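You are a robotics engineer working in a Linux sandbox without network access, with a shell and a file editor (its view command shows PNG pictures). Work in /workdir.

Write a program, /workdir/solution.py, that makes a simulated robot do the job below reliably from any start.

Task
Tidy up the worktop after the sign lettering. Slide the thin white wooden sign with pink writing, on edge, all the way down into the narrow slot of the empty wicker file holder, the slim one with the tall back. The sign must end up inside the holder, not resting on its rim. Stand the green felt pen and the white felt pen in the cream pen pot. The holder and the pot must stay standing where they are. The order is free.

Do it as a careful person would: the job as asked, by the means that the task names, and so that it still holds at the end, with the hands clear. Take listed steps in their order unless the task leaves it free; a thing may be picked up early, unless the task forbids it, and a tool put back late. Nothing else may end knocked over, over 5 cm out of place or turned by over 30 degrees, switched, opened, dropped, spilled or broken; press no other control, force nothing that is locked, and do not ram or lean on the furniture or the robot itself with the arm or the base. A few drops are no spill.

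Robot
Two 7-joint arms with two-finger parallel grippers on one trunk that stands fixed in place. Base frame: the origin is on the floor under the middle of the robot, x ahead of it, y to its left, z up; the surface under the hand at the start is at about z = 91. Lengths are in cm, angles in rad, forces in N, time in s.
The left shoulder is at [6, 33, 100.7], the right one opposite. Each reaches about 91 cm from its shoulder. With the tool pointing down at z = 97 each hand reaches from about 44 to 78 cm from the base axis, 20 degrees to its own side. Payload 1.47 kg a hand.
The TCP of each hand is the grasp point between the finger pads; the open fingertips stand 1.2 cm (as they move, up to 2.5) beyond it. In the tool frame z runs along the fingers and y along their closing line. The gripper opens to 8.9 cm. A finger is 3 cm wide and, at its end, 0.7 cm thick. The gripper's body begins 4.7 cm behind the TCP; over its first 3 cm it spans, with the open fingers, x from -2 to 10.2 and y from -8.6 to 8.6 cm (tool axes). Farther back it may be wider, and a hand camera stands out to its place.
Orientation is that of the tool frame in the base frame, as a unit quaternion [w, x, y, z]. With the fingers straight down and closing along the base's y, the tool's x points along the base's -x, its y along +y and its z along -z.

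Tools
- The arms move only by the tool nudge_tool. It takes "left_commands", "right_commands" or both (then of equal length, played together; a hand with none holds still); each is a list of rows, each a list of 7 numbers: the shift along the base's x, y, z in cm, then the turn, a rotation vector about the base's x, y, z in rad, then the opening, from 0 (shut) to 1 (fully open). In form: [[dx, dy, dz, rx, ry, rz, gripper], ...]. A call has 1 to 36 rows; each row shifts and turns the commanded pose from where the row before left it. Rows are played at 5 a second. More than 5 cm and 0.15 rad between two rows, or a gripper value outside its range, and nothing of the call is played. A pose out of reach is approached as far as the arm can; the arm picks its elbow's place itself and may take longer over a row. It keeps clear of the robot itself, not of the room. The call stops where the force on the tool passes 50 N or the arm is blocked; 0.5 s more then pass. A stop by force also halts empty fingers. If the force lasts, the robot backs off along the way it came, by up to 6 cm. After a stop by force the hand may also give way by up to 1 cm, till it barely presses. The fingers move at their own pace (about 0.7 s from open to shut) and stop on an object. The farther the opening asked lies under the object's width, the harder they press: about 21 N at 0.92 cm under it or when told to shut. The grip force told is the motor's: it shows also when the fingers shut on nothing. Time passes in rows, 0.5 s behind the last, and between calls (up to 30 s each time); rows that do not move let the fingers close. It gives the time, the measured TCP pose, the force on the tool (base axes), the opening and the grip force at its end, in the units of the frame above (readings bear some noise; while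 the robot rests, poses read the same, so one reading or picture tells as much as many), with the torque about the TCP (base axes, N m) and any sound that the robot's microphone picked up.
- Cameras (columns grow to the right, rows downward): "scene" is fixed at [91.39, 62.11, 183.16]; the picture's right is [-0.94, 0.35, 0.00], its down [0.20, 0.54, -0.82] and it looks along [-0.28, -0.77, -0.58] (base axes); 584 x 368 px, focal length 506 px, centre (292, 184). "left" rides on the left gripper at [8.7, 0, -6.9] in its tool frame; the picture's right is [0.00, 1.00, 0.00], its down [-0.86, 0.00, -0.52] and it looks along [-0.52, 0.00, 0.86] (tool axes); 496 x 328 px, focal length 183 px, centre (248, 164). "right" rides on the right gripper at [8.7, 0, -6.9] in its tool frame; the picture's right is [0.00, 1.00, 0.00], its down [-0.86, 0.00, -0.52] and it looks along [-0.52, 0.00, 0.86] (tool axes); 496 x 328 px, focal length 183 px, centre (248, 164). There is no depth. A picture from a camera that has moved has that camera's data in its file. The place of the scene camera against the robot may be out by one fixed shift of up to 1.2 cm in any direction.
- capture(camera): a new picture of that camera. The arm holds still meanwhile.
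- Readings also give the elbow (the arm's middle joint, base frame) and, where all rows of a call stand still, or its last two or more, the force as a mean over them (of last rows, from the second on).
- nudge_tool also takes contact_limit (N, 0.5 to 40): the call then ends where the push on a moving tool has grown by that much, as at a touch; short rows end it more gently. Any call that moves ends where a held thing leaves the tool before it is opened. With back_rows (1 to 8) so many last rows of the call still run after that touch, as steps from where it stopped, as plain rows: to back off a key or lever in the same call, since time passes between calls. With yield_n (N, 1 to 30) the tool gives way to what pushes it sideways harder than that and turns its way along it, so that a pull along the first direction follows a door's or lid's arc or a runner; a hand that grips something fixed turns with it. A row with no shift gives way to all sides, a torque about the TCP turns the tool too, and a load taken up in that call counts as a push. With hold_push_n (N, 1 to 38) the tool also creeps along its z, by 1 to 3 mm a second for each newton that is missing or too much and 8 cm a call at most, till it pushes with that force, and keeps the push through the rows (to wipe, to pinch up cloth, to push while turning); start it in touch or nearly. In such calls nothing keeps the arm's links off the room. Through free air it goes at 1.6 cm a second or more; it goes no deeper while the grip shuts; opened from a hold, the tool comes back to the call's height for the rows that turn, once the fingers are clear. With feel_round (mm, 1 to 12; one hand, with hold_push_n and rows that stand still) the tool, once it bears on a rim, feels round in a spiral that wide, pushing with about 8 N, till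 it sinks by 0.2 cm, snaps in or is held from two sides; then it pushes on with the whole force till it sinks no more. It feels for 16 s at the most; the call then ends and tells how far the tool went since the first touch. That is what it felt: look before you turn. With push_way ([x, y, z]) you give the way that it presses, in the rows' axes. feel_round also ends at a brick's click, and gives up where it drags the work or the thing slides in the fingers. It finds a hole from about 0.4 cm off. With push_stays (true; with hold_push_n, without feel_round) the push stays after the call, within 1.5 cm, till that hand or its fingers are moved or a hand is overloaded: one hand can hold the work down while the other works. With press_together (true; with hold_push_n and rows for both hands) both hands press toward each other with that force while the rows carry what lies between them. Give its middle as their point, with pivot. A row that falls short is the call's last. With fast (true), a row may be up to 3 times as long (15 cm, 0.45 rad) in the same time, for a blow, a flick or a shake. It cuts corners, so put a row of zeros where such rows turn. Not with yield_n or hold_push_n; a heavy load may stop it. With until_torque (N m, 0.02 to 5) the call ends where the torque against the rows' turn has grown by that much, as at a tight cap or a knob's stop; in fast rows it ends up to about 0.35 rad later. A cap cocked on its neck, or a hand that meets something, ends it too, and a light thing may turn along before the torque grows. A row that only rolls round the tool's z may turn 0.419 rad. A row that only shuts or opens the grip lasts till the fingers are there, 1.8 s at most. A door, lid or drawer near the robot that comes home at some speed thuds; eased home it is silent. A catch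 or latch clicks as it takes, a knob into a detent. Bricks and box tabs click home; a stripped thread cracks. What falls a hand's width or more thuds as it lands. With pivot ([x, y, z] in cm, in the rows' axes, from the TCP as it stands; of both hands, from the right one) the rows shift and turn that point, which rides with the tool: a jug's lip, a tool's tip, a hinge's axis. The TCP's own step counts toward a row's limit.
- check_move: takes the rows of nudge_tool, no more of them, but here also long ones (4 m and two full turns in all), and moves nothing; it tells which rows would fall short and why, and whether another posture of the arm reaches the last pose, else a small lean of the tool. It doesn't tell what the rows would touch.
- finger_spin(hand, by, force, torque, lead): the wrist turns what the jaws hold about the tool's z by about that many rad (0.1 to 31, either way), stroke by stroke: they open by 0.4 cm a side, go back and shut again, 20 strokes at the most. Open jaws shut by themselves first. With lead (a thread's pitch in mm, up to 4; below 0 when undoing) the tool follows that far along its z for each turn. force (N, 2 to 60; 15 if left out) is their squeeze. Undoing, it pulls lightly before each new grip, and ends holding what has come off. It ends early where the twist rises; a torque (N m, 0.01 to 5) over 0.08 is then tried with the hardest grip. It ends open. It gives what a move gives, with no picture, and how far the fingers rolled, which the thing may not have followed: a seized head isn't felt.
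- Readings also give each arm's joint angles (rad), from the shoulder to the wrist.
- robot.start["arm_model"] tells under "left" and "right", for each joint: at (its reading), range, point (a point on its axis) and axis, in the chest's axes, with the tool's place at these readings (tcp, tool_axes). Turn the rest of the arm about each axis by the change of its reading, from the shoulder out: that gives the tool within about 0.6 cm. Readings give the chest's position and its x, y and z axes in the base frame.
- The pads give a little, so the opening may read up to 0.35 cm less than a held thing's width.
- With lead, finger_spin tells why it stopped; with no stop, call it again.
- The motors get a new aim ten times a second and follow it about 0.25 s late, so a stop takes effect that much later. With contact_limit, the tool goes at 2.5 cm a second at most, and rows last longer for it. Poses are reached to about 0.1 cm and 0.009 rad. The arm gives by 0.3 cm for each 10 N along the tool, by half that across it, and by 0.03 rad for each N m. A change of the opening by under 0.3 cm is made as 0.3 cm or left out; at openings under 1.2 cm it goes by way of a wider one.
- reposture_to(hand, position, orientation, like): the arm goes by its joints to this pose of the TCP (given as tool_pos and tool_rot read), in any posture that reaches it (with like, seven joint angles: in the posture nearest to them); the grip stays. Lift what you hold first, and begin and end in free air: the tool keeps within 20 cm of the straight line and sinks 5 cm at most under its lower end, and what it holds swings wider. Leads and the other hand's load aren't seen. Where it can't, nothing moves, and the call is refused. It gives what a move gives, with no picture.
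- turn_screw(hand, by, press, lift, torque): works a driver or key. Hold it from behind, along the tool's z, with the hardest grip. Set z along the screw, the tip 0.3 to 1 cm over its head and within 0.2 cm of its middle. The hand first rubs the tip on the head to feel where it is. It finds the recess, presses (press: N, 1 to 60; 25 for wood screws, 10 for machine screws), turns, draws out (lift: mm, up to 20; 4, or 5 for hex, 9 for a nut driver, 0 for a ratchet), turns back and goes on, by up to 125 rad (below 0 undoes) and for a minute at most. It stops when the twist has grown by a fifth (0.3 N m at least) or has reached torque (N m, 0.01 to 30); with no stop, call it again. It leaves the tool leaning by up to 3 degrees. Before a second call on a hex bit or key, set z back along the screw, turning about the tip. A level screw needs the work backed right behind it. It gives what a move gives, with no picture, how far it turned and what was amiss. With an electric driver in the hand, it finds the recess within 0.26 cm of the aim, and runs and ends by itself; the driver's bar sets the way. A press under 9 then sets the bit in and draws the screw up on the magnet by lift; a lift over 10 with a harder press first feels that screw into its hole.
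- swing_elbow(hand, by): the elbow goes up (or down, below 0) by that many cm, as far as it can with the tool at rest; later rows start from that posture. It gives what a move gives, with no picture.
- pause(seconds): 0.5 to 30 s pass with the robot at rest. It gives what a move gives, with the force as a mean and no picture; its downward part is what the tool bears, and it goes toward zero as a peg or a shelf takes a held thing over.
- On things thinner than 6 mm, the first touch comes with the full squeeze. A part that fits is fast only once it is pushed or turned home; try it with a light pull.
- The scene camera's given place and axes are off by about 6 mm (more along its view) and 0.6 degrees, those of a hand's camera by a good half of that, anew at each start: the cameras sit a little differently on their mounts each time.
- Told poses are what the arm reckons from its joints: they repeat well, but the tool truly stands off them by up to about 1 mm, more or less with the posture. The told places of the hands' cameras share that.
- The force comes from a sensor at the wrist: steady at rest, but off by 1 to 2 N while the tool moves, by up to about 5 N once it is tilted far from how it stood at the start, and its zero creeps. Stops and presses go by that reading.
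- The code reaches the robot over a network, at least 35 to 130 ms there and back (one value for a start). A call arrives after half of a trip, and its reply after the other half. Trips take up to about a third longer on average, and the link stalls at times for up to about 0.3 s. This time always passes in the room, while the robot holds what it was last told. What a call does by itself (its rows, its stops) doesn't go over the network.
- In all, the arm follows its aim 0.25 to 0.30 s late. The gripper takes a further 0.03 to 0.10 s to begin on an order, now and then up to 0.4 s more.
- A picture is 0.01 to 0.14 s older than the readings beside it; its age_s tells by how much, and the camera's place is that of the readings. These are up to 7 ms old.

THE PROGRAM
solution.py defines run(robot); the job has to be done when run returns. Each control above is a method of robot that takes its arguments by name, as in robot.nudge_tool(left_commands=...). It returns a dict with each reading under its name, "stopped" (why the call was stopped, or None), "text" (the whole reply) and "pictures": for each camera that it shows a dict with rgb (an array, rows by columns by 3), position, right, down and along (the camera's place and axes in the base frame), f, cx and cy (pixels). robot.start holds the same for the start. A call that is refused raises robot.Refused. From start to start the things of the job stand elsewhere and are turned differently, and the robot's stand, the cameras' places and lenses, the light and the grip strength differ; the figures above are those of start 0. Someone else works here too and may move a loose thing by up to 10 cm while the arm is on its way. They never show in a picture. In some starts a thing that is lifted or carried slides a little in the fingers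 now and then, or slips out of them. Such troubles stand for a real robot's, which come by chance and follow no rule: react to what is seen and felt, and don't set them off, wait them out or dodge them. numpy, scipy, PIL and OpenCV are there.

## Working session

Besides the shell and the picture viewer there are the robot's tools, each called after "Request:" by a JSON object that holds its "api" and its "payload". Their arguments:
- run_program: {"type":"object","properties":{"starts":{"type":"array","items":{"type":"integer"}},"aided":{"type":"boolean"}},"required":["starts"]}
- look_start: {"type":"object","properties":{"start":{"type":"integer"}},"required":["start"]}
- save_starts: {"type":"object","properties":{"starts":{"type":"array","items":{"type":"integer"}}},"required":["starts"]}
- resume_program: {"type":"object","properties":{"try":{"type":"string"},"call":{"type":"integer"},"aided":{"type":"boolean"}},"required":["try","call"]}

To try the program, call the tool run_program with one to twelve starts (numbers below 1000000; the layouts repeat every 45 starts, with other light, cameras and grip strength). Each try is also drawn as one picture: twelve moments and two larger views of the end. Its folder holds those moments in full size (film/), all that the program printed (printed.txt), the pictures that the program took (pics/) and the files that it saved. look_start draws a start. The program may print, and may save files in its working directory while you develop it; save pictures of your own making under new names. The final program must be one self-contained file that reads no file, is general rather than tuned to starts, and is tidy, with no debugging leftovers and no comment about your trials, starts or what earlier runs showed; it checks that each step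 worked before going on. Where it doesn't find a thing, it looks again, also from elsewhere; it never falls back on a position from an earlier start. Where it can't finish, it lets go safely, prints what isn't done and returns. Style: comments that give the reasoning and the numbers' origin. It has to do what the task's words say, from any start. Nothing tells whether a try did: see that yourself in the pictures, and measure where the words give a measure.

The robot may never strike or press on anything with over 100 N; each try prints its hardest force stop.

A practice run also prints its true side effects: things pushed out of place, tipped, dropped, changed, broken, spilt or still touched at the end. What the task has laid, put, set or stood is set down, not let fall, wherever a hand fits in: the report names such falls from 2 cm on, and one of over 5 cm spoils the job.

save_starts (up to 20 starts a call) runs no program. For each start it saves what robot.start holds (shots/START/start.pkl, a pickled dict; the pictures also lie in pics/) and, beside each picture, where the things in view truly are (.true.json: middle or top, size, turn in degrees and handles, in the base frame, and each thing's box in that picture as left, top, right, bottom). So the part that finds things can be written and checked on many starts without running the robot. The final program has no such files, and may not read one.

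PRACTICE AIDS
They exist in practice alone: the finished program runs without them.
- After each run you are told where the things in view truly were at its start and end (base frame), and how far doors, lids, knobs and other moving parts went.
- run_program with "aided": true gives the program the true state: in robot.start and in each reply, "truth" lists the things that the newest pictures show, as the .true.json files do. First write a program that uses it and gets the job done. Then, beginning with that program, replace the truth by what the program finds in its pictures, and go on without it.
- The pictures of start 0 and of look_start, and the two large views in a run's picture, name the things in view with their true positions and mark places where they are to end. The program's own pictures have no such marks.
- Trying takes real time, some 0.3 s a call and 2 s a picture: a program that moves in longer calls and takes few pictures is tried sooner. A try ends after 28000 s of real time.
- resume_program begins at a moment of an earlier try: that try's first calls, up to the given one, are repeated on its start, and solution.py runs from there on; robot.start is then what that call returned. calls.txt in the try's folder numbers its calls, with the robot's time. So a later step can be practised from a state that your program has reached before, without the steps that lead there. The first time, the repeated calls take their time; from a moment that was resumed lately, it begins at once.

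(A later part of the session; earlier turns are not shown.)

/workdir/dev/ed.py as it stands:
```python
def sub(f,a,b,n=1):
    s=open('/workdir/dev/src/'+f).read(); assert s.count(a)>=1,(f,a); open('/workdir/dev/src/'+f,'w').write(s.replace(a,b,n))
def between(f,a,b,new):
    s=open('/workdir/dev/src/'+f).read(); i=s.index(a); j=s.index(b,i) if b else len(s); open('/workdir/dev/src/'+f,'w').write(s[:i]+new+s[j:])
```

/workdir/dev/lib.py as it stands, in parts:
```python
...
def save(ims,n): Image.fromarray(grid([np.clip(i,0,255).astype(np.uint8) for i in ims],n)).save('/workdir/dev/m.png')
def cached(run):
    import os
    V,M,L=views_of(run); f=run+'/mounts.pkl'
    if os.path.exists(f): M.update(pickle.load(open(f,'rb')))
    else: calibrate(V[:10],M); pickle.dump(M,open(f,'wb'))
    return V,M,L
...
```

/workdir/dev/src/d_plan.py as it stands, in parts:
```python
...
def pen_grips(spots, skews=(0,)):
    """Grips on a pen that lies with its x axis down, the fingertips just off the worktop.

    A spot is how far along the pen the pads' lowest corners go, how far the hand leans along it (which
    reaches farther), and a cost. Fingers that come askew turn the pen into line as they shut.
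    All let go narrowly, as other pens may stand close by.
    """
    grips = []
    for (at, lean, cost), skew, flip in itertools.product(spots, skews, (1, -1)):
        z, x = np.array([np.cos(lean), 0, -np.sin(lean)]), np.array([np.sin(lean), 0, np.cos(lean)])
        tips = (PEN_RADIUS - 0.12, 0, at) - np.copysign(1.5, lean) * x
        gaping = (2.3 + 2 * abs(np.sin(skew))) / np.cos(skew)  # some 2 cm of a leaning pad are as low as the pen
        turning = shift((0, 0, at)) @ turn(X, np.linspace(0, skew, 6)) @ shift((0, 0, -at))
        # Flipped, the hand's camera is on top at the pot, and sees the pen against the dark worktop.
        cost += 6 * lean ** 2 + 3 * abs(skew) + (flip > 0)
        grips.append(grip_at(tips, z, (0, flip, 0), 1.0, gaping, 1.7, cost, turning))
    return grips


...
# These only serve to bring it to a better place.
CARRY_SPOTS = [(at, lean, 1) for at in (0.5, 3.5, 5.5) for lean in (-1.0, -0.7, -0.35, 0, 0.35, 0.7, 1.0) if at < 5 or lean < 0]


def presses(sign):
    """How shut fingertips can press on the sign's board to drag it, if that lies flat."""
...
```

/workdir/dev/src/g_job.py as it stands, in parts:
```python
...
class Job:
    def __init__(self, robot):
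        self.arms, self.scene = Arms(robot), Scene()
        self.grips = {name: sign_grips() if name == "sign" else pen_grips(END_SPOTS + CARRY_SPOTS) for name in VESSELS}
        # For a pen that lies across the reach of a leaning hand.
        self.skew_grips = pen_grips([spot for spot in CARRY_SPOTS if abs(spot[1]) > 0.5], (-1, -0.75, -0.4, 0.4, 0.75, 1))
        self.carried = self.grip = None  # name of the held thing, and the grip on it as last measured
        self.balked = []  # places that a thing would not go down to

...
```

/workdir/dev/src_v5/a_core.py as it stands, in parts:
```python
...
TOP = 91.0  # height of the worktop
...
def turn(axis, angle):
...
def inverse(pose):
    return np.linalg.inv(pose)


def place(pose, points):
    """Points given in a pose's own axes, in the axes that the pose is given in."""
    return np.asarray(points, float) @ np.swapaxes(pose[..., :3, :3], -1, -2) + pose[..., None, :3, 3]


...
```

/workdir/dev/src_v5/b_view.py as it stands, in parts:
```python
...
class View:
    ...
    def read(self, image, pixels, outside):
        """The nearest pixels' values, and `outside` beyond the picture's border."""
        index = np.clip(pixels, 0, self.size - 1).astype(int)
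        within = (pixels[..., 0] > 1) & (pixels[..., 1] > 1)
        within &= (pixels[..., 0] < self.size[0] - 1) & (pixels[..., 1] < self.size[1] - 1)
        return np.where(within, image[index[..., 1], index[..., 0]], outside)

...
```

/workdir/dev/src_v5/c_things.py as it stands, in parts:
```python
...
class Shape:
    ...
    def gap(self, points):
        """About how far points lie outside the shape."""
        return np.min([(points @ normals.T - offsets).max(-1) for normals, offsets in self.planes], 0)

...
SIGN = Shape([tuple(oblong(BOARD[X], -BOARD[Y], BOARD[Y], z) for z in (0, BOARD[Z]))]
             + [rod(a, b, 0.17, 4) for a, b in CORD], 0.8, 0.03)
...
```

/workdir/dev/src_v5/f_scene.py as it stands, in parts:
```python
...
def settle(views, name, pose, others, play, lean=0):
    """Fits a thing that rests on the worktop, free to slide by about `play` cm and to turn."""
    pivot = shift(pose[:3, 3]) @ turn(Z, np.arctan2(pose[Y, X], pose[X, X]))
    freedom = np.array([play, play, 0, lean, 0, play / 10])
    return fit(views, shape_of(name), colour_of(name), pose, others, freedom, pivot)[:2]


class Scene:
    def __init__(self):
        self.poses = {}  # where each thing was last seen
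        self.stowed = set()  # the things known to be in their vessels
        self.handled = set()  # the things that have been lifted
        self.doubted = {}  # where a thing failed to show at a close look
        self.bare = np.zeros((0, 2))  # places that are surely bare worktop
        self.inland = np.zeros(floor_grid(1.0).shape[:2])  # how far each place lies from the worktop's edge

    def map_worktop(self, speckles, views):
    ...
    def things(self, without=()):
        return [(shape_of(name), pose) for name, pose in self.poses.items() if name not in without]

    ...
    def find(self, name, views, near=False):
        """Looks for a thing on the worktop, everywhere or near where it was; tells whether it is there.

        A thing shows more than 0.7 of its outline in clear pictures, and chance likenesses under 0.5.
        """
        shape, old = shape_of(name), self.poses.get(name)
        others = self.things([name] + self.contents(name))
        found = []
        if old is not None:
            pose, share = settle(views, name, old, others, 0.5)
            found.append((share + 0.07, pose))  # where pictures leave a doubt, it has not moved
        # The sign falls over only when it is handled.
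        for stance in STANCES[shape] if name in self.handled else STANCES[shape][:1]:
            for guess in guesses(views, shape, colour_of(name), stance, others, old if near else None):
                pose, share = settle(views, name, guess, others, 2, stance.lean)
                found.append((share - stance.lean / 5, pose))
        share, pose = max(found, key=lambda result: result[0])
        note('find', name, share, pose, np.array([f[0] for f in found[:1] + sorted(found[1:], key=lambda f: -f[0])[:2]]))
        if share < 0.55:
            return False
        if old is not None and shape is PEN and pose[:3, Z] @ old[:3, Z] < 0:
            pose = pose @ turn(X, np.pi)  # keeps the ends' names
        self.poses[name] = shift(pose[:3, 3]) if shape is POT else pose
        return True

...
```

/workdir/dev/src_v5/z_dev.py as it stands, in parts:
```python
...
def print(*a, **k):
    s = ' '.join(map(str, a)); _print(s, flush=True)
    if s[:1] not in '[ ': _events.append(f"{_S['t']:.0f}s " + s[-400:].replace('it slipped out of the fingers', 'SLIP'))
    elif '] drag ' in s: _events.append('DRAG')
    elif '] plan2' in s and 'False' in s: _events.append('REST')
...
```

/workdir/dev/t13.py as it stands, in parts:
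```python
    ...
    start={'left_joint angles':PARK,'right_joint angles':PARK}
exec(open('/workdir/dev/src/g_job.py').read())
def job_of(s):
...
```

Request:
{"api": "run_program", "payload": {"starts": [48,51,56,59,60,61], "aided": true}}

```text
start 48: the program ran to its end; ended at 688 s after 500 calls; force stops 0; side effects: none; picture: runs/032_start48/film.png
truly, at the start (base frame, cm): felt pen middle [60.5, -16.0, 91.5], turned 0.0 degrees; felt pen middle [57.0, -12.1, 91.5], turned 0.0 degrees; wooden plaque middle [66.3, 11.8, 98.7], turned 166.0 degrees; leaflet basket middle [48.5, 13.6, 105.8], turned -2.0 degrees
truly, at the end (base frame, cm): felt pen middle [80.1, -11.7, 98.5], turned 94.0 degrees; band pot top [78.8, -14.0, 91.4], turned -38.0 degrees; felt pen middle [76.6, -12.6, 98.4], turned 144.0 degrees; wooden plaque middle [49.3, 13.8, 98.5], turned 88.0 degrees
truly, parts that move: peninsula cupboard door turns from 0 (shut) to 88 (open) degrees: 0 at the start, 0 to 0 on the way, 0 at the end
                                                                                                                                                                                                                                                                                                                                                                                                                                                                                                                                                                                                                                                                                                                                                                                                                                                                                                                                                                                                                                                                                                                                                                                                                                                                                                                                                                          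                                                                                                                                                                                                                                                                                                                                                                                                                                                                                                                                                                                                                                                                                                                                                                                                                                                                                SKEW23 lean0.7 at1.0|REST|SKEW-43 lean-0.7 at0.0|164s The white pen: the white pen has been moved by 9 cm.|226s The sign: SLIP.|INJ([ 50.  10. 122.])|315s The sign: SLIP.|SKEW0 lean-0.0 at5.8|388s The green pen: SLIP.|SKEW0 lean-0.0 at5.8|SKEW-57 lean0.7 at4.0|REST|SKEW0 lean0.3 at6.2 
END sign[0.8 0.2 7.5] t44 cpu 155 pics 156

start 51: the program ran to its end; ended at 1175 s after 812 calls; force stops 0; side effects: none; picture: runs/032_start51/film.png
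truly, at the start (base frame, cm): felt pen middle [55.5, -16.0, 91.5], turned 0.0 degrees; band pot top [82.0, -3.0, 91.4], turned 77.0 degrees; felt pen middle [52.0, -12.1, 91.5], turned 0.0 degrees; wooden plaque middle [77.6, 24.0, 98.7], turned 125.0 degrees; leaflet basket top [53.0, 13.2, 91.6], turned -42.0 degrees; leaflet basket middle [53.0, 13.2, 105.8], turned -42.0 degrees
truly, at the end (base frame, cm): felt pen middle [80.9, -3.7, 97.7], turned -107.0 degrees; band pot top [82.0, -3.0, 91.4], turned 77.0 degrees; felt pen middle [82.0, -5.3, 98.3], turned 102.0 degrees; wooden plaque middle [51.0, 12.9, 99.3], turned 61.0 degrees
truly, parts that move: peninsula cupboard door turns from 0 (shut) to 88 (open) degrees: 0 at the start, 0 to 0 on the way, 0 at the end
                                                                                                                                                                                                                                                                                                                                                                                                                                                                                                                                                                                                                                                                                                                                                                                                                                                                                                                                                                                                                                                                                                                                                                                                                                                                                                                                                                                                                                                                                                                                                                                                                                                                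                                                                                                                                                                                                                                                     SKEW-57 lean-0.7 at3.0|86s The green pen: the fingers shut to 0.0 cm, not to 1.0.|SKEW-43 lean0.7 at4.0|REST|INJ([ 54.   6. 121.])|280s The sign: the arm does not get over the place.|308s The sign: it did not come to rest at the right depth.|337s The sign: it did not come to rest at the right depth.|379s In setting the sign aside: it has slid in the fingers.|REST|SKEW43 lean-0.7 at5.0|596s The green pen: the fingers shut to 0.0 cm, not to 1.0.|SKEW0 lean0.3 at6.2|SKEW43 lean-0.7 at5.0|REST|788s The green pen: SLIP.|SKEW0 lean0.3 at6.2|863s The green pen: SLIP.|SKEW0 lean0.3 at6.2|1021s The sign: SLIP. 
END sign[-1.7 -1.2  8.3] t0 cpu 295 pics 241

start 56: the program ran to its end; ended at 1671 s after 1132 calls; force stops 0; side effects: none; picture: runs/032_start56/film.png
truly, at the start (base frame, cm): felt pen middle [60.5, -16.0, 91.5], turned 0.0 degrees; band pot top [68.1, -7.3, 91.4], turned 160.0 degrees; felt pen middle [57.0, -12.1, 91.5], turned 0.0 degrees; wooden plaque middle [66.1, 24.0, 98.7], turned -147.0 degrees; felt pen middle [66.6, -6.8, 98.5], turned -110.0 degrees; felt pen middle [68.6, -5.8, 98.5], turned -110.0 degrees; pen pot middle [68.1, -7.3, 96.0], turned 160.0 degrees
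truly, at the end (base frame, cm): felt pen middle [70.6, -8.3, 98.5], turned -74.0 degrees; band pot top [68.1, -7.3, 91.4], turned 160.0 degrees; felt pen middle [67.7, -9.9, 98.5], turned 40.0 degrees; wooden plaque middle [89.1, 15.6, 99.3], turned 125.0 degrees
truly, parts that move: peninsula cupboard door turns from 0 (shut) to 88 (open) degrees: 0 at the start, 0 to 0 on the way, 0 at the end
                                                                                                                                                                                                                                                                                                                                                                                                                                                                                                                                                                                                                                                                                                                                                                                                                                                                                                                                                                                                                                                                                                                                                                                                   SKEW-23 lean-1.0 at2.2|80s The green pen: SLIP.|SKEW0 lean-0.0 at5.8|SKEW-57 lean0.7 at1.0|256s The white pen: the fingers shut to 0.0 cm, not to 1.0.|291s The sign: no grip serves to bring it there.|SKEW-43 lean0.7 at4.0|372s The white pen: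 the fingers shut to 0.0 cm, not to 1.0.|SKEW57 lean-1.0 at-0.8|445s The white pen: the fingers shut to 0.0 cm, not to 1.0.|SKEW57 lean-1.0 at-0.8|518s The white pen: the fingers shut to 0.0 cm, not to 1.0.|REST|580s The sign: SLIP.|REST|INJ([ 68.  14. 111.])|668s The sign: SLIP.|REST|747s The sign: SLIP.|756s A lookout is left out: the left arm was stopped: stopped (left hand): the held thing left the tool; the commanded pose is now the measured one.|822s The sign: SLIP.|REST|SKEW-43 lean0.7 at4.0|988s The white pen: the white pen has been moved by 8 cm.|SKEW-57 lean0.7 at1.0|1064s The white pen: the fingers shut to 0.0 cm, not to 1.0.|SKEW-57 lean0.7 at1.0|1144s The white pen: the fingers shut to 0.0 cm, not to 1.0.|SKEW-43 lean0.7 at4.0|1219s The white pen: the fingers shut to 0.0 cm, not to 1.0.|SKEW-43 lean0.7 at4.0|1294s The white pen: the fingers shut to 0.0 cm, not to 1.0.|SKEW-43 lean0.7 at4.0|1466s The white pen: the fingers shut to 0.0 cm, not to 1.0.|SKEW-43 lean0.7 at4.0|REST|1550s The white pen: SLIP.|SKEW0 lean-0.0 at5.8 
END r2.7t11 r2.6t11 r1.6t0 r1.6t0 cpu 470 pics 342

start 59: the program ran to its end; ended at 1142 s after 752 calls; force stops 0; side effects: none; picture: runs/032_start59/film.png
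truly, at the start (base frame, cm): felt pen middle [60.5, -26.0, 91.5], turned 0.0 degrees; band pot top [68.9, -10.0, 91.4], turned -69.0 degrees; felt pen middle [57.0, -22.1, 91.5], turned 0.0 degrees; wooden plaque middle [53.0, 23.7, 98.7], turned -61.0 degrees; leaflet basket top [87.6, 14.0, 91.6], turned 176.0 degrees; felt pen middle [67.4, -10.6, 98.5], turned 21.0 degrees; felt pen middle [69.5, -11.5, 98.5], turned 21.0 degrees; pen pot middle [68.9, -10.0, 96.0], turned -69.0 degrees
truly, at the end (base frame, cm): felt pen middle [71.4, -9.4, 98.4], turned -154.0 degrees; band pot top [68.9, -10.0, 91.4], turned -69.0 degrees; felt pen middle [68.2, -7.5, 98.4], turned 128.0 degrees; wooden plaque middle [86.8, 13.6, 98.4], turned -94.0 degrees
truly, parts that move: peninsula cupboard door turns from 0 (shut) to 88 (open) degrees: 0 at the start, 0 to 0 on the way, 0 at the end
                                                                                                                                                                                                                                                                                                                                                                                                                                                                                                                                                                                                                                                                                                                                                                                                                                                                                                                                                                                                                                                                                                                                                                                                                                                                                                                                                                                                                                                                                                                                              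                                                                                                                                                                                                                                                                                                                                                                                                                                                                                                  SKEW-23 lean-1.0 at-0.8|REST|SKEW-43 lean-0.7 at0.0|199s The white pen: the fingers shut to 0.0 cm, not to 1.0.|INJ([ 85.  18. 123.])|274s The sign: SLIP.|357s The sign: it was not found.|SKEW0 lean-0.0 at5.8|SKEW43 lean0.7 at1.0|642s The white pen: SLIP.|SKEW0 lean-0.0 at5.8|869s The sign: it was not found.|961s The sign: it was not found.|1051s The sign: it was not found.|1142s The sign: it was not found.|1142s Not done: the sign is not in the holder. 
END r2.6t11 r2.6t11 r1.6t0 r1.6t0 sign[0.8 0.4 7.4] t45 cpu 292 pics 205

start 60: the program ran to its end; ended at 998 s after 734 calls; force stops 0; side effects: none; picture: runs/032_start60/film.png
truly, at the start (base frame, cm): felt pen middle [50.5, -26.0, 91.5], turned 0.0 degrees; felt pen middle [47.0, -22.1, 91.5], turned 0.0 degrees; wooden plaque middle [64.2, 24.4, 98.7], turned -176.0 degrees; leaflet basket middle [54.0, 1.0, 105.8], turned 167.0 degrees
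truly, at the end (base frame, cm): felt pen middle [77.4, -3.0, 98.4], turned 25.0 degrees; band pot top [74.9, -2.3, 91.4], turned -170.0 degrees; felt pen middle [74.4, -4.7, 98.4], turned -35.0 degrees; wooden plaque middle [56.1, -1.8, 98.6], turned 163.0 degrees
truly, parts that move: peninsula cupboard door turns from 0 (shut) to 88 (open) degrees: 0 at the start, 0 to 0 on the way, 0 at the end
                                                                                                                                                                                                                                                                                                                                                                                                                                                                                                                                                                                                                                                                                                                                                                                                                                                                                                                                                                                                                                                                                                                                                                                                                                                                                                                                                                                                                                                                                                                                                                                                                                                                                                                                                             SKEW-57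 lean-1.0 at2.2|78s The green pen: the fingers shut to 0.0 cm, not to 1.0.|SKEW-57 lean-0.7 at0.0|153s The white pen: the fingers shut to 0.0 cm, not to 1.0.|INJ([ 59.   8. 124.])|219s The sign: SLIP.|SKEW43 lean0.7 at1.0|296s The green pen: the fingers shut to 0.0 cm, not to 1.0.|SKEW-57 lean-0.7 at0.0|360s The white pen: the fingers shut to 0.0 cm, not to 1.0.|SKEW43 lean0.7 at1.0|REST|SKEW-57 lean-0.7 at0.0|497s The white pen: the fingers shut to 0.0 cm, not to 1.0.|SKEW0 lean0.3 at6.2|567s The green pen: SLIP.|SKEW0 lean-0.0 at5.8|SKEW-57 lean-0.7 at0.0|726s The white pen: the fingers shut to 0.0 cm, not to 1.0.|SKEW-57 lean-0.7 at0.0|792s The white pen: the fingers shut to 0.0 cm, not to 1.0.|SKEW43 lean0.7 at1.0|REST|SKEW0 lean0.3 at6.2 
END sign[-2.7  2.2  7.6] t90 cpu 208 pics 221

start 61: the program ran to its end; ended at 1752 s after 1135 calls; force stops 0; side effects: none; picture: runs/032_start61/film.png
truly, at the start (base frame, cm): felt pen middle [45.5, -21.0, 91.5], turned 0.0 degrees; band pot top [71.0, -11.7, 91.4], turned -150.0 degrees; felt pen middle [42.0, -17.1, 91.5], turned 0.0 degrees; wooden plaque middle [47.7, 21.5, 98.7], turned 16.0 degrees; leaflet basket top [47.7, 8.8, 91.6], turned 90.0 degrees; leaflet basket middle [47.7, 8.8, 105.8], turned 90.0 degrees; felt pen middle [69.6, -12.5, 98.5], turned -60.0 degrees; felt pen middle [70.2, -10.3, 98.5], turned -60.0 degrees; pen pot middle [71.0, -11.7, 96.0], turned -150.0 degrees
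truly, at the end (base frame, cm): felt pen middle [72.3, -13.9, 98.4], turned -134.0 degrees; band pot top [71.0, -11.7, 91.4], turned -150.0 degrees; felt pen middle [73.3, -10.4, 98.4], turned -75.0 degrees; wooden plaque middle [48.3, 17.1, 98.5], turned 8.0 degrees; leaflet basket top [47.7, 8.8, 91.6], turned 90.0 degrees
                                                                                                                                                                                                                                                                                                                                                                                                                                                                                                                                                                                                                                                                                                                                                                                                                                                                                                                                                                                                                                                                                                                                                                                                                                                              SKEW-57 lean-1.0 at2.2|82s The green pen: the green pen has been moved by 7 cm.|SKEW57 lean-0.7 at5.0|163s The white pen: the fingers shut to 0.0 cm, not to 1.0.|INJ([ 49.  17. 122.])|230s The sign: SLIP.|307s The sign: the fingers shut to 0.0 cm, not to 2.7.|SKEW-43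 lean-0.7 at5.0|382s The green pen: the fingers shut to 0.0 cm, not to 1.0.|SKEW57 lean-0.7 at5.0|REST|SKEW57 lean0.7 at4.0|REST|SKEW0 lean0.3 at6.2|758s The sign: the fingers shut to 0.0 cm, not to 2.7.|SKEW0 lean-0.0 at5.8|923s The sign: the fingers shut to 0.0 cm, not to 2.7.|997s The sign: the fingers shut to 0.0 cm, not to 2.7.|1070s The sign: the fingers shut to 0.0 cm, not to 2.7.|1147s The sign: the fingers shut to 0.0 cm, not to 2.7.|1225s The sign: the fingers shut to 0.0 cm, not to 2.7.|1294s The sign: the fingers shut to 0.0 cm, not to 2.7.|1373s The sign: the fingers shut to 0.0 cm, not to 2.7.|1442s The sign: the fingers shut to 0.0 cm, not to 2.7.|1516s The sign: the fingers shut to 0.0 cm, not to 2.7.|1591s The sign: the fingers shut to 0.0 cm, not to 2.7.|1663s The sign: the fingers shut to 0.0 cm, not to 2.7.|1743s The sign: the fingers shut to 0.0 cm, not to 2.7.|1752s Not done: the sign is not in the holder. 
END r2.6t12 r2.6t12 r1.6t0 r1.6t0 sign[ 8.3 -0.6  7.5] t34 cpu 474 pics 325
```

```bash
cd /workdir; cat > dev/t54.py <<'E'
import glob,re,sys,pickle,numpy as np
for run in sorted(glob.glob(f'/workdir/runs/{sys.argv[1]}_start*')):
    L=[re.sub(' +',' ',l) for l in open(run+'/printed.txt').read().split('\n')]
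    ev=[e for e in [l for l in L if 'SKEW' in l][-1].split('|') if 'SKEW' in e]; k=-1; last=None
    for i,l in enumerate(L):
        if '] plan ' in l and ' 1.00 ' in l: k+=1
        m=re.search(r'find (\w+) pen [\d.]+ <\[(.*?)\] x.* z\[(.*?)\]>.*ERR \[(.*?)\] true yaw (\S+)',l)
        if m: last=m
        m=re.search(r'shut (\w+) pen ([\d.]+) (\[.*?\])',l)
        if m and 'SKEW0 ' not in ev[k]:
            for l2 in L[i+1:]:
                n=re.search(r'(?:find|hold) '+m[1]+r' pen [\d.]+ <\[(.*?)\] x.* z\[(.*?)\]>',l2)
                if n: break
            a,b=np.array(last[3].split(),float),np.array(n[2].split(),float)
            d=(np.degrees(np.arctan2(b[1],b[0])-np.arctan2(a[1],a[0]))+90)%180-90
            print(run[-2:],ev[k].strip(),m[1],'w',m[2],m[3],'turned',round(d),'moved',(np.array(n[1].split(),float)-np.array(last[2].split(),float))[:2].round(1),'err',last[4])
E
python dev/t54.py 032
```

```text
48 SKEW23 lean0.7 at1.0 green w 0.92 [0.6, -0.6, 3.2] turned -16 moved [ 0.  -0.1] err 0.03 0.08 0.05
48 SKEW-57 lean0.7 at4.0 white w 1.12 [2.1, 1.3, 1.4] turned 49 moved [-3.  -0.2] err 0.01 0.22 0.05
51 SKEW-57 lean-0.7 at3.0 green w 0.00 [-0.3, 1.0, 12.5] turned 17 moved [2.4 0.7] err -0.02 0.05 0.05
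51 SKEW-43 lean0.7 at4.0 white w 1.08 [0.6, 0.7, 1.2] turned 45 moved [-2.7 -0.8] err -0.05 -0.16 0.05
51 SKEW43 lean-0.7 at5.0 green w 0.00 [0.0, 1.2, 8.0] turned -21 moved [-1.3 -0.3] err -0.06 0.18 0.05
51 SKEW43 lean-0.7 at5.0 green w 0.88 [-0.2, 1.7, 5.1] turned -43 moved [-3.7  1.8] err -0.05 0.15 0.05
56 SKEW-23 lean-1.0 at2.2 green w 0.91 [1.1, -0.1, 2.5] turned 20 moved [-0.2  0.8] err 0.02 0.06 0.05
56 SKEW-57 lean0.7 at1.0 white w 0.00 [0.5, -0.7, 7.3] turned 20 moved [1.2 0.7] err 0.15 0.12 0.05
56 SKEW-43 lean0.7 at4.0 white w 0.00 [-0.2, -0.1, 7.4] turned 15 moved [1.5 0.9] err 0.05 0.02 0.05
56 SKEW57 lean-1.0 at-0.8 white w 0.00 [1.4, 1.3, 11.4] turned -12 moved [0.3 0.7] err  0.38 -0.21 0.05
56 SKEW57 lean-1.0 at-0.8 white w 0.00 [0.2, -0.3, 11.9] turned -17 moved [0.1 0.5] err  0.34 -0.27 0.05
56 SKEW-57 lean0.7 at1.0 white w 0.00 [0.6, -1.4, 8.3] turned 14 moved [0.7 0.4] err 0.02 0.2 0.05
56 SKEW-57 lean0.7 at1.0 white w 0.00 [-0.3, -0.3, 7.1] turned 13 moved [-0.1 -0.2] err 0.03 0.01 0.05
56 SKEW-43 lean0.7 at4.0 white w 0.00 [0.2, -1.0, 8.9] turned 20 moved [0.8 1. ] err 0.13 0.07 0.05
56 SKEW-43 lean0.7 at4.0 white w 0.00 [0.4, -0.9, 8.9] turned 23 moved [0.4 0.5] err 0.08 0.06 0.05
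56 SKEW-43 lean0.7 at4.0 white w 0.00 [0.0, -0.8, 9.1] turned 34 moved [-1.1  3.2] err  0.06 -0.08 0.05
56 SKEW-43 lean0.7 at4.0 white w 1.09 [0.7, -0.7, 1.6] turned 42 moved [ 1.9 -1.8] err 0.22 0.02 0.05
59 SKEW-23 lean-1.0 at-0.8 green w 0.91 [0.4, 0.3, -0.2] turned 23 moved [0.2 0. ] err -0.07 0.15 0.05
59 SKEW-43 lean-0.7 at0.0 white w 0.00 [0.0, -0.3, 7.1] turned 34 moved [-0.1  0.1] err 0.05 0.15 0.05
59 SKEW43 lean0.7 at1.0 white w 0.88 [0.3, 0.5, 3.7] turned -37 moved [ 44.  -52.4] err -0.11 0.01 0.05
60 SKEW-57 lean-1.0 at2.2 green w 0.00 [0.2, -0.3, 0.3] turned -2 moved [ 1.8 -3.3] err -1.75 3.33 0.05
60 SKEW-57 lean-0.7 at0.0 white w 0.00 [0.5, 0.7, 16.1] turned 11 moved [-0.8 -0.4] err -0.03 -0.09 0.05
60 SKEW43 lean0.7 at1.0 green w 0.00 [1.0, 0.4, 9.8] turned -22 moved [ 1.9 -0.1] err -0.05 0.04 0.05
60 SKEW-57 lean-0.7 at0.0 white w 0.00 [0.0, 0.4, 18.5] turned 13 moved [-0.1 -0.2] err -0.08 -0.11 0.05
60 SKEW43 lean0.7 at1.0 green w 0.96 [0.6, -1.4, 2.3] turned -41 moved [0.7 0.1] err -0.02 0. 0.05
60 SKEW-57 lean-0.7 at0.0 white w 0.00 [-0.1, -0.1, 17.1] turned 8 moved [-0.5 -0.5] err -0.13 -0.13 0.05
60 SKEW-57 lean-0.7 at0.0 white w 0.00 [-1.4, -0.7, 17.5] turned 10 moved [ 0.  -0.2] err -0.12 -0.16 0.05
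60 SKEW-57 lean-0.7 at0.0 white w 0.00 [-1.5, -1.2, 16.5] turned 11 moved [0.8 0.7] err -0.16 -0.24 0.05
60 SKEW43 lean0.7 at1.0 white w 0.96 [-1.1, -1.8, 6.3] turned -39 moved [0.2 0.3] err -0.09 -0.08 0.05
61 SKEW57 lean-0.7 at5.0 white w 0.00 [-1.5, 1.6, 9.6] turned -26 moved [-1.8 -0.2] err -0.2 0.07 0.05
61 SKEW57 lean-0.7 at5.0 green w 0.00 [0.3, -0.4, 11.3] turned 27 moved [3.4 1.6] err -0.04 0.12 0.05
61 SKEW57 lean0.7 at4.0 white w 1.09 [1.1, -0.4, 0.8] turned -56 moved [ 3.2 -4.2] err -0.17 0.05 0.05Traceback (most recent call last):
  File "/workdir/dev/t54.py", line 10, in <module>
    if m and 'SKEW0 ' not in ev[k]:
                             ~~^^^
IndexError: list index out of range
```

```bash
cd /workdir; cat > /tmp/e2.py <<'E'
exec(open('/workdir/dev/ed.py').read())
sub('g_job.py','(-1, -0.75, -0.4, 0.4, 0.75, 1))','SKEWS)')
sub('d_plan.py','3 * abs(skew)','16 * skew ** 2')
sub('d_plan.py','''if at < 5 or lean < 0]
''','''if at < 5 or lean < 0]
# From about 0.6 rad on, the sloping pads may ride up on the pen before it is in line. It has turned part of the way then.
SKEWS = (-0.75, -0.55, -0.35, 0.35, 0.55, 0.75)
''')
E
python /tmp/e2.py; python - <<'E'
from PIL import Image
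ims=[Image.open(f'/workdir/runs/032_start{s}/film.png') for s in (48,59,60,61)]
out=Image.new('RGB',(1280,4*300))
for i,im in enumerate(ims): out.paste(im.crop((0,620,1280,920)),(0,300*i))
out.save('/tmp/a.png')
E
sed 's/  */ /g' runs/032_start61/printed.txt | grep -E "sign|inholder" | cut -c1-200 | sed -n 5,24p;  sed 's/  */ /g' runs/032_start61/printed.txt | grep -E "find holder" | tail -1 | cut -c1-200
```

```text
[147|215] find sign 0.70 <[48.22 19.89 91. ] x[0.96 0.28 0. ] z[0. 0. 1.]> [0.7 0.38 0.36] ERR [ 0.05 -0. -0.04] true yaw 16.0 tilt 0
[148|218] shut sign 2.72 [0.4, 0.5, 3.2] TRUE ['[47.7, 21.5, 98.7] y16.0 t0']
[152|220] hold sign 0.86 <[48.3 20.12 95.89] x[0.96 0.28 0. ] z[-0. -0.02 1. ]> 1 0.21 0.07 ERR [ 0.04 0. -0.03] true yaw 16.0 tilt 0
The sign: it slipped out of the fingers.
[160|230] TROUBLE sign TRUE ['[48.3, 17.1, 98.5] y8.0 t34']
[164|232] find sign 0.79 <[47.93 20.09 91.15] x[-0.99 -0.14 0. ] z[ 0.08 -0.56 0.83]> [0.14 0.79 0.72] ERR [ 0.44 -2.64 -1.96] true yaw 8.0 tilt 34
[193|270] find sign 0.95 <[47.86 20.06 91.15] x[-0.99 -0.14 0. ] z[ 0.08 -0.56 0.83]> [0.95 0.81 0.71] ERR [ 0.36 -2.68 -1.96] true yaw 8.0 tilt 34
[200|287] find sign 0.81 <[47.92 20.13 91.15] x[-0.99 -0.14 0. ] z[ 0.08 -0.56 0.83]> [0.81 0.66 0.63] ERR [ 0.42 -2.61 -1.96] true yaw 8.0 tilt 34
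[205|296] find sign 0.79 <[47.88 20.14 91.15] x[-0.99 -0.13 0. ] z[ 0.08 -0.56 0.83]> [0.79 0.67 0.67] ERR [ 0.35 -2.61 -1.96] true yaw 8.0 tilt 34
[206|303] shut sign 0.00 [-0.5, 0.0, -0.3] TRUE ['[48.3, 17.1, 98.5] y8.0 t34']
The sign: the fingers shut to 0.0 cm, not to 2.7.
[208|307] TROUBLE sign TRUE ['[48.3, 17.1, 98.5] y8.0 t34']
[239|344] find sign 0.93 <[47.86 20.04 91.15] x[-0.99 -0.14 0. ] z[ 0.08 -0.56 0.83]> [0.93 0.82 0.81] ERR [ 0.36 -2.7 -1.96] true yaw 8.0 tilt 34
[287|424] find sign 0.93 <[47.86 20.06 91.15] x[-0.99 -0.14 0. ] z[ 0.08 -0.56 0.83]> [0.93 0.81 0.81] ERR [ 0.37 -2.68 -1.96] true yaw 8.0 tilt 34
[344|517] find sign 0.92 <[47.89 20.07 91.15] x[-0.99 -0.14 0. ] z[ 0.08 -0.56 0.83]> [0.92 0.8 0.79] ERR [ 0.39 -2.67 -1.96] true yaw 8.0 tilt 34
[402|617] find sign 0.93 <[47.87 20.07 91.15] x[-0.99 -0.14 0. ] z[ 0.08 -0.56 0.83]> [0.93 0.81 0.81] ERR [ 0.37 -2.67 -1.96] true yaw 8.0 tilt 34
[477|718] find sign 0.91 <[47.86 20.07 91.15] x[-0.99 -0.14 0. ] z[ 0.08 -0.56 0.83]> [0.91 0.79 0.78] ERR [ 0.35 -2.67 -1.96] true yaw 8.0 tilt 34
[487|738] find sign 0.80 <[47.84 20.01 91.15] x[-0.99 -0.14 0. ] z[ 0.08 -0.56 0.83]> [0.8 0.68 0.6 ] ERR [ 0.36 -2.72 -1.96] true yaw 8.0 tilt 34
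[492|747] find sign 0.77 <[47.79 19.99 91.15] x[-0.99 -0.14 0. ] z[ 0.08 -0.56 0.83]> [0.77 0.61 0.6 ] ERR [ 0.32 -2.75 -1.96] true yaw 8.0 tilt 34
[493|754] shut sign 0.00 [-0.9, 0.2, -0.6] TRUE ['[48.3, 17.1, 98.5] y8.0 t34']
[1111|1703] find holder 0.88 <[47.53 8.71 91. ] x[-0. 1. 0.] z[0. 0. 1.]> [0.88 0.81 0.38]
```

View /tmp/a.png

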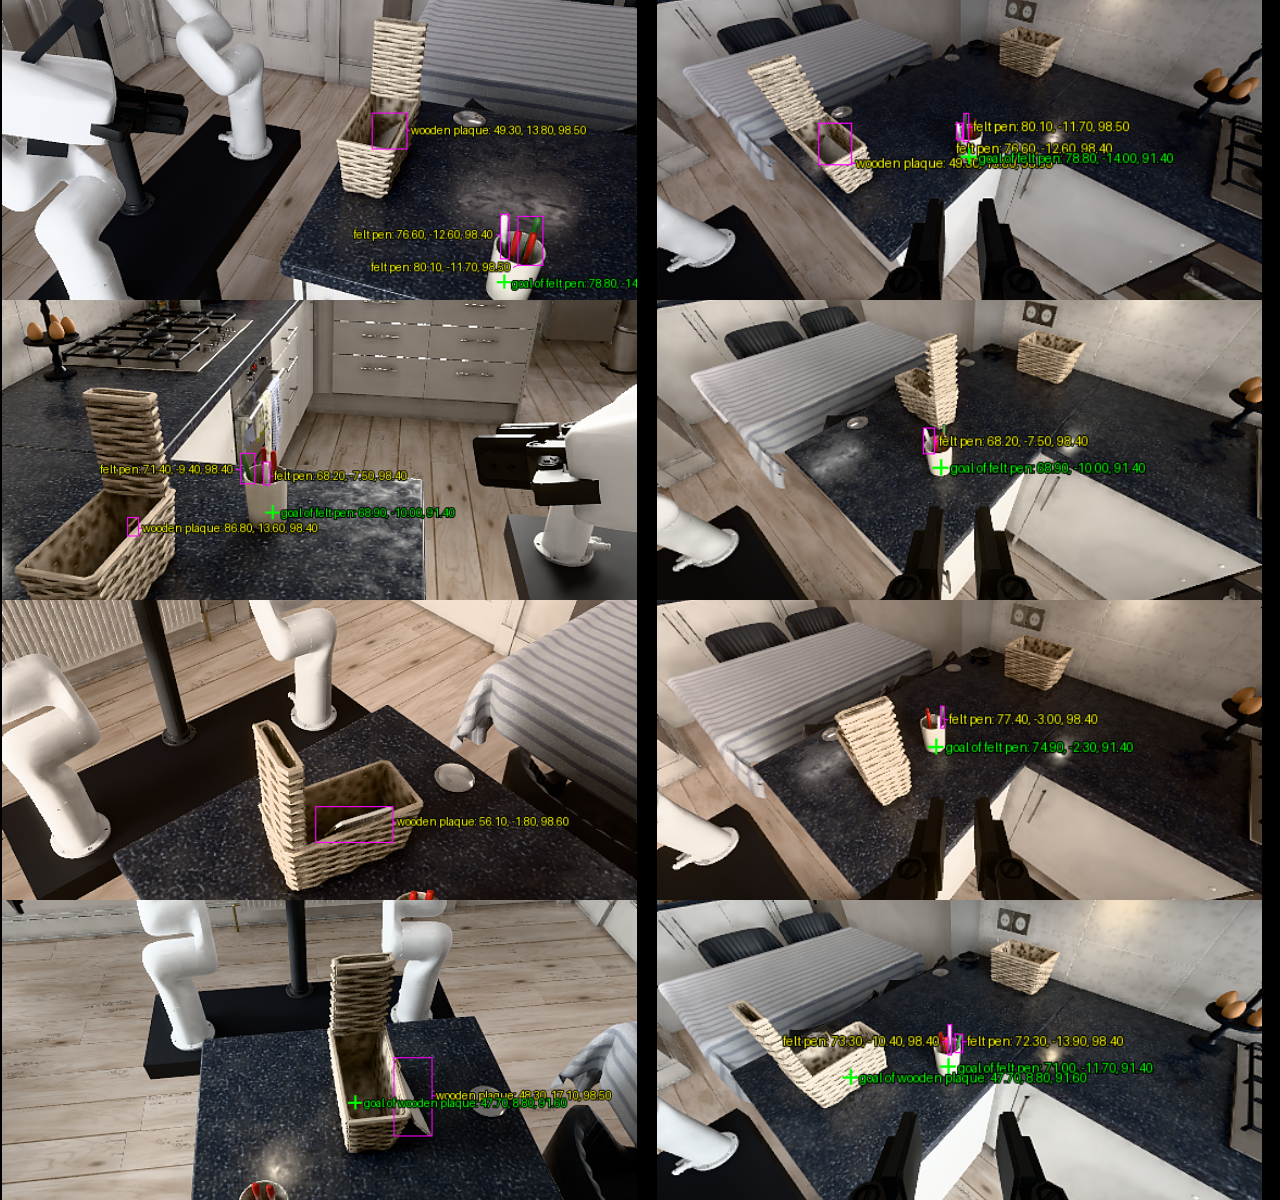

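```bash
cd /workdir; sed 's/  */ /g' runs/032_start56/printed.txt | awk -F'[][|]' '{ if ($3!="") t=$3; if (t>=520 && t<=900) print }' | grep -v -E "find (holder|pot|green|white)|inpot" | cut -c1-210
```

```text
[385|554] find sign 0.97 <[65.22 25.29 91. ] x[-0.83 -0.55 0. ] z[0. 0. 1.]> [0.97 0.9 0.63] ERR [ 0.04 -0.11 -0.04] true yaw -147.0 tilt 0
[385|554] plan 1.43 left 2.70 [ 0. 0.22 -0.98] [-0.07 0.44 0.25 1.04 0.06 1.53 -0.84] [ 0.12 0.44 0.27 1.03 0.09 1.76 -1.92]
[392|566] find sign 0.94 <[65.24 25.34 91. ] x[-0.83 -0.55 0. ] z[0. 0. 1.]> [0.94 0.87 0.64] ERR [ 0.06 -0.06 -0.04] true yaw -147.0 tilt 0
[397|571] find sign 0.93 <[65.22 25.31 91. ] x[-0.83 -0.55 0. ] z[0. 0. 1.]> [0.93 0.86 0.71] ERR [ 0.05 -0.09 -0.04] true yaw -147.0 tilt 0
[398|574] shut sign 2.73 [0.4, -0.6, -0.2] TRUE ['[66.1, 24.0, 98.7] y-147.0 t0']
[402|576] hold sign 0.93 <[65.19 25.49 96.07] x[-0.83 -0.55 -0. ] z[ 0. -0.01 1. ]> 1 0.23 0.04 ERR [ 0.03 -0.09 -0.09] true yaw -147.0 tilt 0
[402|576] plan2 1.14 False [ 0.16 0.4 0.26 1.1 0.12 1.66 -1.62] [59. 12. 91.]
 stopped: stopped (left hand): the held thing left the tool; the commanded pose is now the measured one
The sign: it slipped out of the fingers.
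[405|580] TROUBLE sign TRUE ['[62.2, 26.8, 93.0] y-176.0 t90']
[409|582] find sign 0.79 <[62.82 18.97 91.3 ] x[-1. -0.07 0. ] z[-0.07 1. 0. ]> [0.23 0.79 0.46] ERR [ 0.08 -0.19 -0.03] true yaw -176.0 tilt 90
[439|620] find sign 0.96 <[62.8 19. 91.3] x[-1. -0.07 0. ] z[-0.07 1. 0. ]> [0.96 0.89 0.53] ERR [ 0.08 -0.16 -0.03] true yaw -176.0 tilt 90
[439|620] plan 7.95 left 2.70 [ 0. -0.97 -0.26] [ 0.08 0.29 -0.28 1.53 0.35 1.37 1.37] [ 0.78 1.05 -0.97 0.73 -0.63 0.79 1.43]
[448|638] find sign 0.79 <[62.83 18.89 91.3 ] x[-1. -0.07 0. ] z[-0.07 1. 0. ]> [0.79 0.72 0.72] ERR [ 0.1 -0.27 -0.03] true yaw -176.0 tilt 90
[453|647] find sign 0.67 <[62.85 18.96 91.3 ] x[-1. -0.08 0. ] z[-0.08 1. 0. ]> [0.67 0.6 0.36] ERR [ 0.07 -0.2 -0.03] true yaw -176.0 tilt 90
[454|654] shut sign 2.73 [0.0, -0.7, -0.1] TRUE ['[62.2, 26.8, 93.0] y-177.0 t90']
[458|656] hold sign 0.83 <[62.66 20.9 91.19] x[-1. -0.06 -0. ] z[-0.06 0.92 0.38]> 1 5.45 0.35 ERR [ 0.05 -0.16 -0.05] true yaw -177.0 tilt 68
[458|656] plan2 1.40 False [ 0.86 0.64 -0.35 1.03 -0.72 1.42 1.55] [71. 12. 91.]
The sign: it slipped out of the fingers.
[467|668] TROUBLE sign TRUE ['[72.5, 21.2, 93.0] y149.0 t90']
[472|672] find sign 0.86 <[68.62 14.46 91.3 ] x[-0.86 0.52 0. ] z[0.52 0.86 0. ]> [0.1 0.86 0.59] ERR [ 0.08 -0.19 -0.03] true yaw 149.0 tilt 90
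[498|704] find sign 0.97 <[68.64 14.49 91.3 ] x[-0.86 0.52 0. ] z[0.52 0.86 0. ]> [0.97 0.9 0.53] ERR [ 0.1 -0.15 -0.03] true yaw 149.0 tilt 90
[498|704] plan 4.70 left 0.40 [-0.5 -0.54 -0.68] [-0.48 1.11 0.58 0.65 0.48 1.56 -0.48] [ 0.12 0.13 0.29 1.81 -0.58 0.47 -0.29]
[507|722] find sign 0.66 <[68.67 14.4 91.3 ] x[-0.86 0.5 0. ] z[0.5 0.86 0. ]> [0.66 0.6 0.43] ERR [ 0.03 -0.19 -0.03] true yaw 149.0 tilt 90
[512|731] find sign 0.67 <[68.68 14.41 91.3 ] x[-0.86 0.51 0. ] z[0.51 0.86 0. ]> [0.67 0.6 0.48] ERR [ 0.06 -0.18 -0.03] true yaw 149.0 tilt 90
[513|738] shut sign 0.39 [0.6, -0.6, 1.5] TRUE ['[72.6, 21.2, 93.0] y149.0 t90']
[517|740] hold sign 0.84 <[68.64 14.32 95.76] x[-0.88 0.48 -0.03] z[0.48 0.88 0.04]> 1 0.73 0.12 ERR [ 0.03 -0.19 0.03] true yaw 151.0 tilt 89
[517|740] plan2 1.13 False [ 0.09 0.24 0.42 1.61 -0.77 0.78 0.04] [71. 12. 91.]
The sign: it slipped out of the fingers.
[521|747] TROUBLE sign TRUE ['[62.9, 21.3, 93.0] y147.0 t90']
[525|749] find sign 0.91 <[58.73 14.6 91.3 ] x[-0.84 0.54 0. ] z[0.54 0.84 0. ]> [0.22 0.91 0.91] ERR [-0.06 -0.23 -0.03] true yaw 147.0 tilt 90
 stopped: stopped (left hand): the held thing left the tool; the commanded pose is now the measured one
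A lookout is left out: the left arm was stopped: stopped (left hand): the held thing left the tool; the commanded pose is now the measured one.
[548|780] find sign 0.99 <[58.83 14.66 91.3 ] x[-0.84 0.54 0. ] z[0.54 0.84 0. ]> [0.99 0.92 0.54] ERR [ 0.04 -0.17 -0.03] true yaw 147.0 tilt 90
[548|780] plan 8.44 left 2.70 [ 0. -0.97 -0.26] [ 0.02 0.73 -0.08 0.84 0.27 1.72 0.98] [ 0.78 1.05 -0.97 0.73 -0.63 0.79 1.43]
[556|796] find sign 0.71 <[58.79 14.51 91.3 ] x[-0.85 0.53 0. ] z[0.53 0.85 0. ]> [0.71 0.65 0.63] ERR [-0.02 -0.31 -0.03] true yaw 147.0 tilt 90
[561|805] find sign 0.63 <[58.94 14.54 91.3 ] x[-0.85 0.52 0. ] z[0.52 0.85 0. ]> [0.63 0.56 0.48] ERR [ 0.04 -0.23 -0.03] true yaw 147.0 tilt 90
[562|812] shut sign 2.73 [0.2, -0.4, 0.0] TRUE ['[63.0, 21.2, 93.0] y147.0 t90']
[566|814] hold sign 0.70 <[58.83 14.46 96.04] x[-0.85 0.53 0.01] z[0.53 0.85 0.04]> 1 0.31 0.12 ERR [-0. -0.22 0.08] true yaw 147.0 tilt 90
[566|814] plan2 7.53 True [ 0.78 1.05 -0.97 0.73 -0.63 0.79 1.43] [90.64 16.95 91.6 ]
 stopped: stopped (left hand): the held thing left the tool; the commanded pose is now the measured one
The sign: it slipped out of the fingers.
[570|822] TROUBLE sign TRUE ['[66.0, 22.5, 93.0] y117.0 t90']
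[574|824] find sign 0.88 <[59.12 18.89 91.3 ] x[-0.46 0.89 0. ] z[0.89 0.46 0. ]> [0.24 0.88 0.88] ERR [-0.06 -0.12 -0.03] true yaw 117.0 tilt 90
[601|860] find sign 0.96 <[59.17 18.93 91.3 ] x[-0.46 0.89 0. ] z[0.89 0.46 0. ]> [0.96 0.89 0.89] ERR [-0.01 -0.09 -0.03] true yaw 117.0 tilt 90
[601|860] plan 3.24 left 2.70 [ 0. -0.98 0.17] [ 0.15 0.57 -0.01 1.15 -0.1 1.28 0.64] [ 1.03 0.67 -0.18 1.43 -1.42 1.98 2.06]
[608|875] find sign 0.82 <[59.18 18.79 91.3 ] x[-0.46 0.89 0. ] z[0.89 0.46 0. ]> [0.82 0.75 0.74] ERR [-0.02 -0.17 -0.03] true yaw 117.0 tilt 90
[613|884] find sign 0.76 <[59.23 18.8 91.3 ] x[-0.46 0.89 0. ] z[0.89 0.46 0. ]> [0.76 0.7 0.69] ERR [ 0.01 -0.13 -0.03] true yaw 117.0 tilt 90
[614|891] shut sign 2.76 [0.1, -0.2, 0.1] TRUE ['[66.0, 22.4, 93.0] y116.0 t90']
[618|893] hold sign 0.91 <[59.21 19.08 96.32] x[-0.44 0.9 -0. ] z[0.9 0.44 0.01]> 1 0.31 0.10 ERR [ 0.06 -0.15 -0.01] true yaw 115.0 tilt 90
[618|893] plan2 2.21 False [ 1.33 0.82 -0.67 1.35 -1.15 1.77 1.97] [60. 11. 91.]
```

```bash
cd /workdir; cat dev/lib.py | head -50; cat dev/t49.py | head -30
```

```text
import sys,glob,time; sys.path.insert(0,'/workdir/dev')
from common import truth,load,grid,pickle,Image
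for _f in sorted(glob.glob('/workdir/dev/src/[a-w]_*.py')): exec(compile(open(_f).read(),_f,'exec'))
np.set_printoptions(precision=2,suppress=True,linewidth=200)
def rballs(st):
    b=[arm_balls(h,st[h+'_joint angles'],hand_balls(st[h+'_opening'])) for h in HANDS]
    return np.vstack([x[0] for x in b]),np.concatenate([x[1] for x in b])
def views_of(run):
    L=pickle.load(open(run+'/log.pkl','rb')); mounts={c:np.zeros(6) for c in('scene','left','right')}
    return [View(e['name'],e['pic'],mounts,rballs(e['st'])) for e in L],mounts,L
def save(ims,n): Image.fromarray(grid([np.clip(i,0,255).astype(np.uint8) for i in ims],n)).save('/workdir/dev/m.png')
def cached(run):
    import os
    V,M,L=views_of(run); f=run+'/mounts.pkl'
    if os.path.exists(f): M.update(pickle.load(open(f,'rb')))
    else: calibrate(V[:10],M); pickle.dump(M,open(f,'wb'))
    return V,M,L
def xyyaw(T): return np.r_[T[:2,3],np.degrees(np.arctan2(T[1,0],T[0,0]))]
def tpose(t): return shift([t[0],t[1],91])@turn(Z,np.radians(t[2]))
def wrap(a): return (a+180)%360-180
def overlay(v,things,k=2,centre=None,size=(160,120)):
    if centre is None: x0,y0,w,h=0,0,*v.size
    else: u=v.project(np.array(centre,float)); w,h=size; x0,y0=u[0]-w/2,u[1]-h/2
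    im=cv2.warpAffine(v.rgb.astype(np.uint8),np.array([[k,0,-k*x0+(k-1)/2],[0,k,-k*y0+(k-1)/2]],float),(int(w*k),int(h*k)),flags=cv2.INTER_CUBIC)
    for shape,pose in things:
        p,_,_=shape.outline(pose,v.camera()[:3,3])
        for u in (v.project(p)-[x0,y0])*k-.5:
            if abs(u).max()<1e4: cv2.circle(im,tuple((u*16).astype(int)),12,(255,0,255),-1,cv2.LINE_AA,4)
    return im
def note(*a): pass
exec(open('/workdir/dev/lib.py').read())
import multiprocessing as mp
def one(run):
    V,M,L=cached(run); S=Scene(); S.find('holder',V[:10]); got=[]
    globals()['note']=lambda *a: got.append(a)
    S.find_in_holder(V[3:10]); S.find('holder',V[-7:]); S.find_in_holder(V[-7:])
    return [round(float(a[1]),2) for a in got if a[0]=='inholder']
runs=[r for r in sorted(glob.glob('/workdir/runs/02[259]_start*')) if "'sign'" in open(r+'/printed.txt').read().split('RESULT')[-1][:60]]
with mp.Pool(2) as p: R=p.map(one,runs)
print(sorted(r[0] for r in R)); print(sorted(r[1] for r in R))
```

```bash
cd /workdir; cat > /tmp/e3.py <<'E'
exec(open('/workdir/dev/ed.py').read())
sub('f_scene.py','''class Scene:
''','''def sunk(shape, pose, others):
    """How deep a thing in this pose would stick in the worktop or in the other things."""
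    corners = place(pose, np.concatenate(shape.corners))
    return max([TOP - corners[:, Z].min()] + [-other.gap(place(inverse(at), corners)).min() for other, at in others])


def best_of(found):
    """The (score, pose) pair that scores highest."""
    return max(found, key=lambda result: result[0])


class Scene:
''')
sub('f_scene.py','''        share, pose = max(found, key=lambda result: result[0])
        note('find\'''','''        if shape is SIGN:  # in front of a pale thing the hanger hardly shows, so the board may face the other way
            pose, share = settle(views, name, best_of(found)[1] @ turn(Z, np.pi), others, 0.5)
            found.append((share - 0.07, pose))
        share, pose = best_of([(share - 0.2 * max(sunk(shape, pose, others) - 1, 0), pose) for share, pose in found])
        note('find\'''')
sub('f_scene.py','''        share, pose = max(found, key=lambda result: result[0])
        corners''','''        share, pose = best_of(found)
        corners''')
E
python /tmp/e3.py; cat > dev/t55.py <<'E'
exec(open('/workdir/dev/lib.py').read())
run=sys.argv[1]; V,M,L=cached(run); S=Scene(); S.find('holder',V[:10]); S.find('pot',V[:10]); S.handled.add('sign')
def note(*a):
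    if a[1]=='sign': print(round(a[2],2),a[3][:3,3],a[3][:3,0],a[3][:3,2],a[4],'centre',place(a[3],[(0,1.675,7.66)])[0])
calls=[e['call'] for e in L]
for c in map(int,sys.argv[2:]):
    i=calls.index(c); k=3 if calls[i-2]==c-2 and L[i-2]['name']=='scene' else 7
    print(c,k,[t['centre'] for t in L[i]['truth'] if t['name']=='wooden plaque' and 'centre' in t],end=' '); S.find('sign',V[i-k+1:i+1],near=k==3 and 'sign' in S.poses)
E
python dev/t55.py runs/032_start61 164 193 200 205 239
```

```text
164 3 [[48.3, 17.1, 98.5]] 0.72 [47.92 20.09 91.15] [ 0.99  0.14 -0.  ] [ 0.08 -0.55  0.83] [0.14 0.8  0.72] centre [48.33 17.27 98.46]
193 7 [[48.3, 17.1, 98.5]] 0.74 [47.87 20.05 91.15] [ 0.99  0.14 -0.  ] [ 0.08 -0.55  0.83] [0.74 0.82 0.71] centre [48.27 17.23 98.46]
200 3 [[48.3, 17.1, 98.5]] 0.77 [47.9  20.09 91.15] [ 0.99  0.14 -0.  ] [ 0.08 -0.55  0.83] [0.77 0.66 0.65] centre [48.3  17.27 98.46]
205 3 [[48.3, 17.1, 98.5]] 0.71 [47.92 20.1  91.15] [ 0.99  0.14 -0.  ] [ 0.08 -0.55  0.83] [0.71 0.66 0.65] centre [48.32 17.28 98.46]
239 7 [[48.3, 17.1, 98.5]] 0.77 [47.86 20.03 91.15] [ 0.99  0.14 -0.  ] [ 0.08 -0.55  0.83] [0.77 0.81 0.8 ] centre [48.27 17.21 98.46]
```

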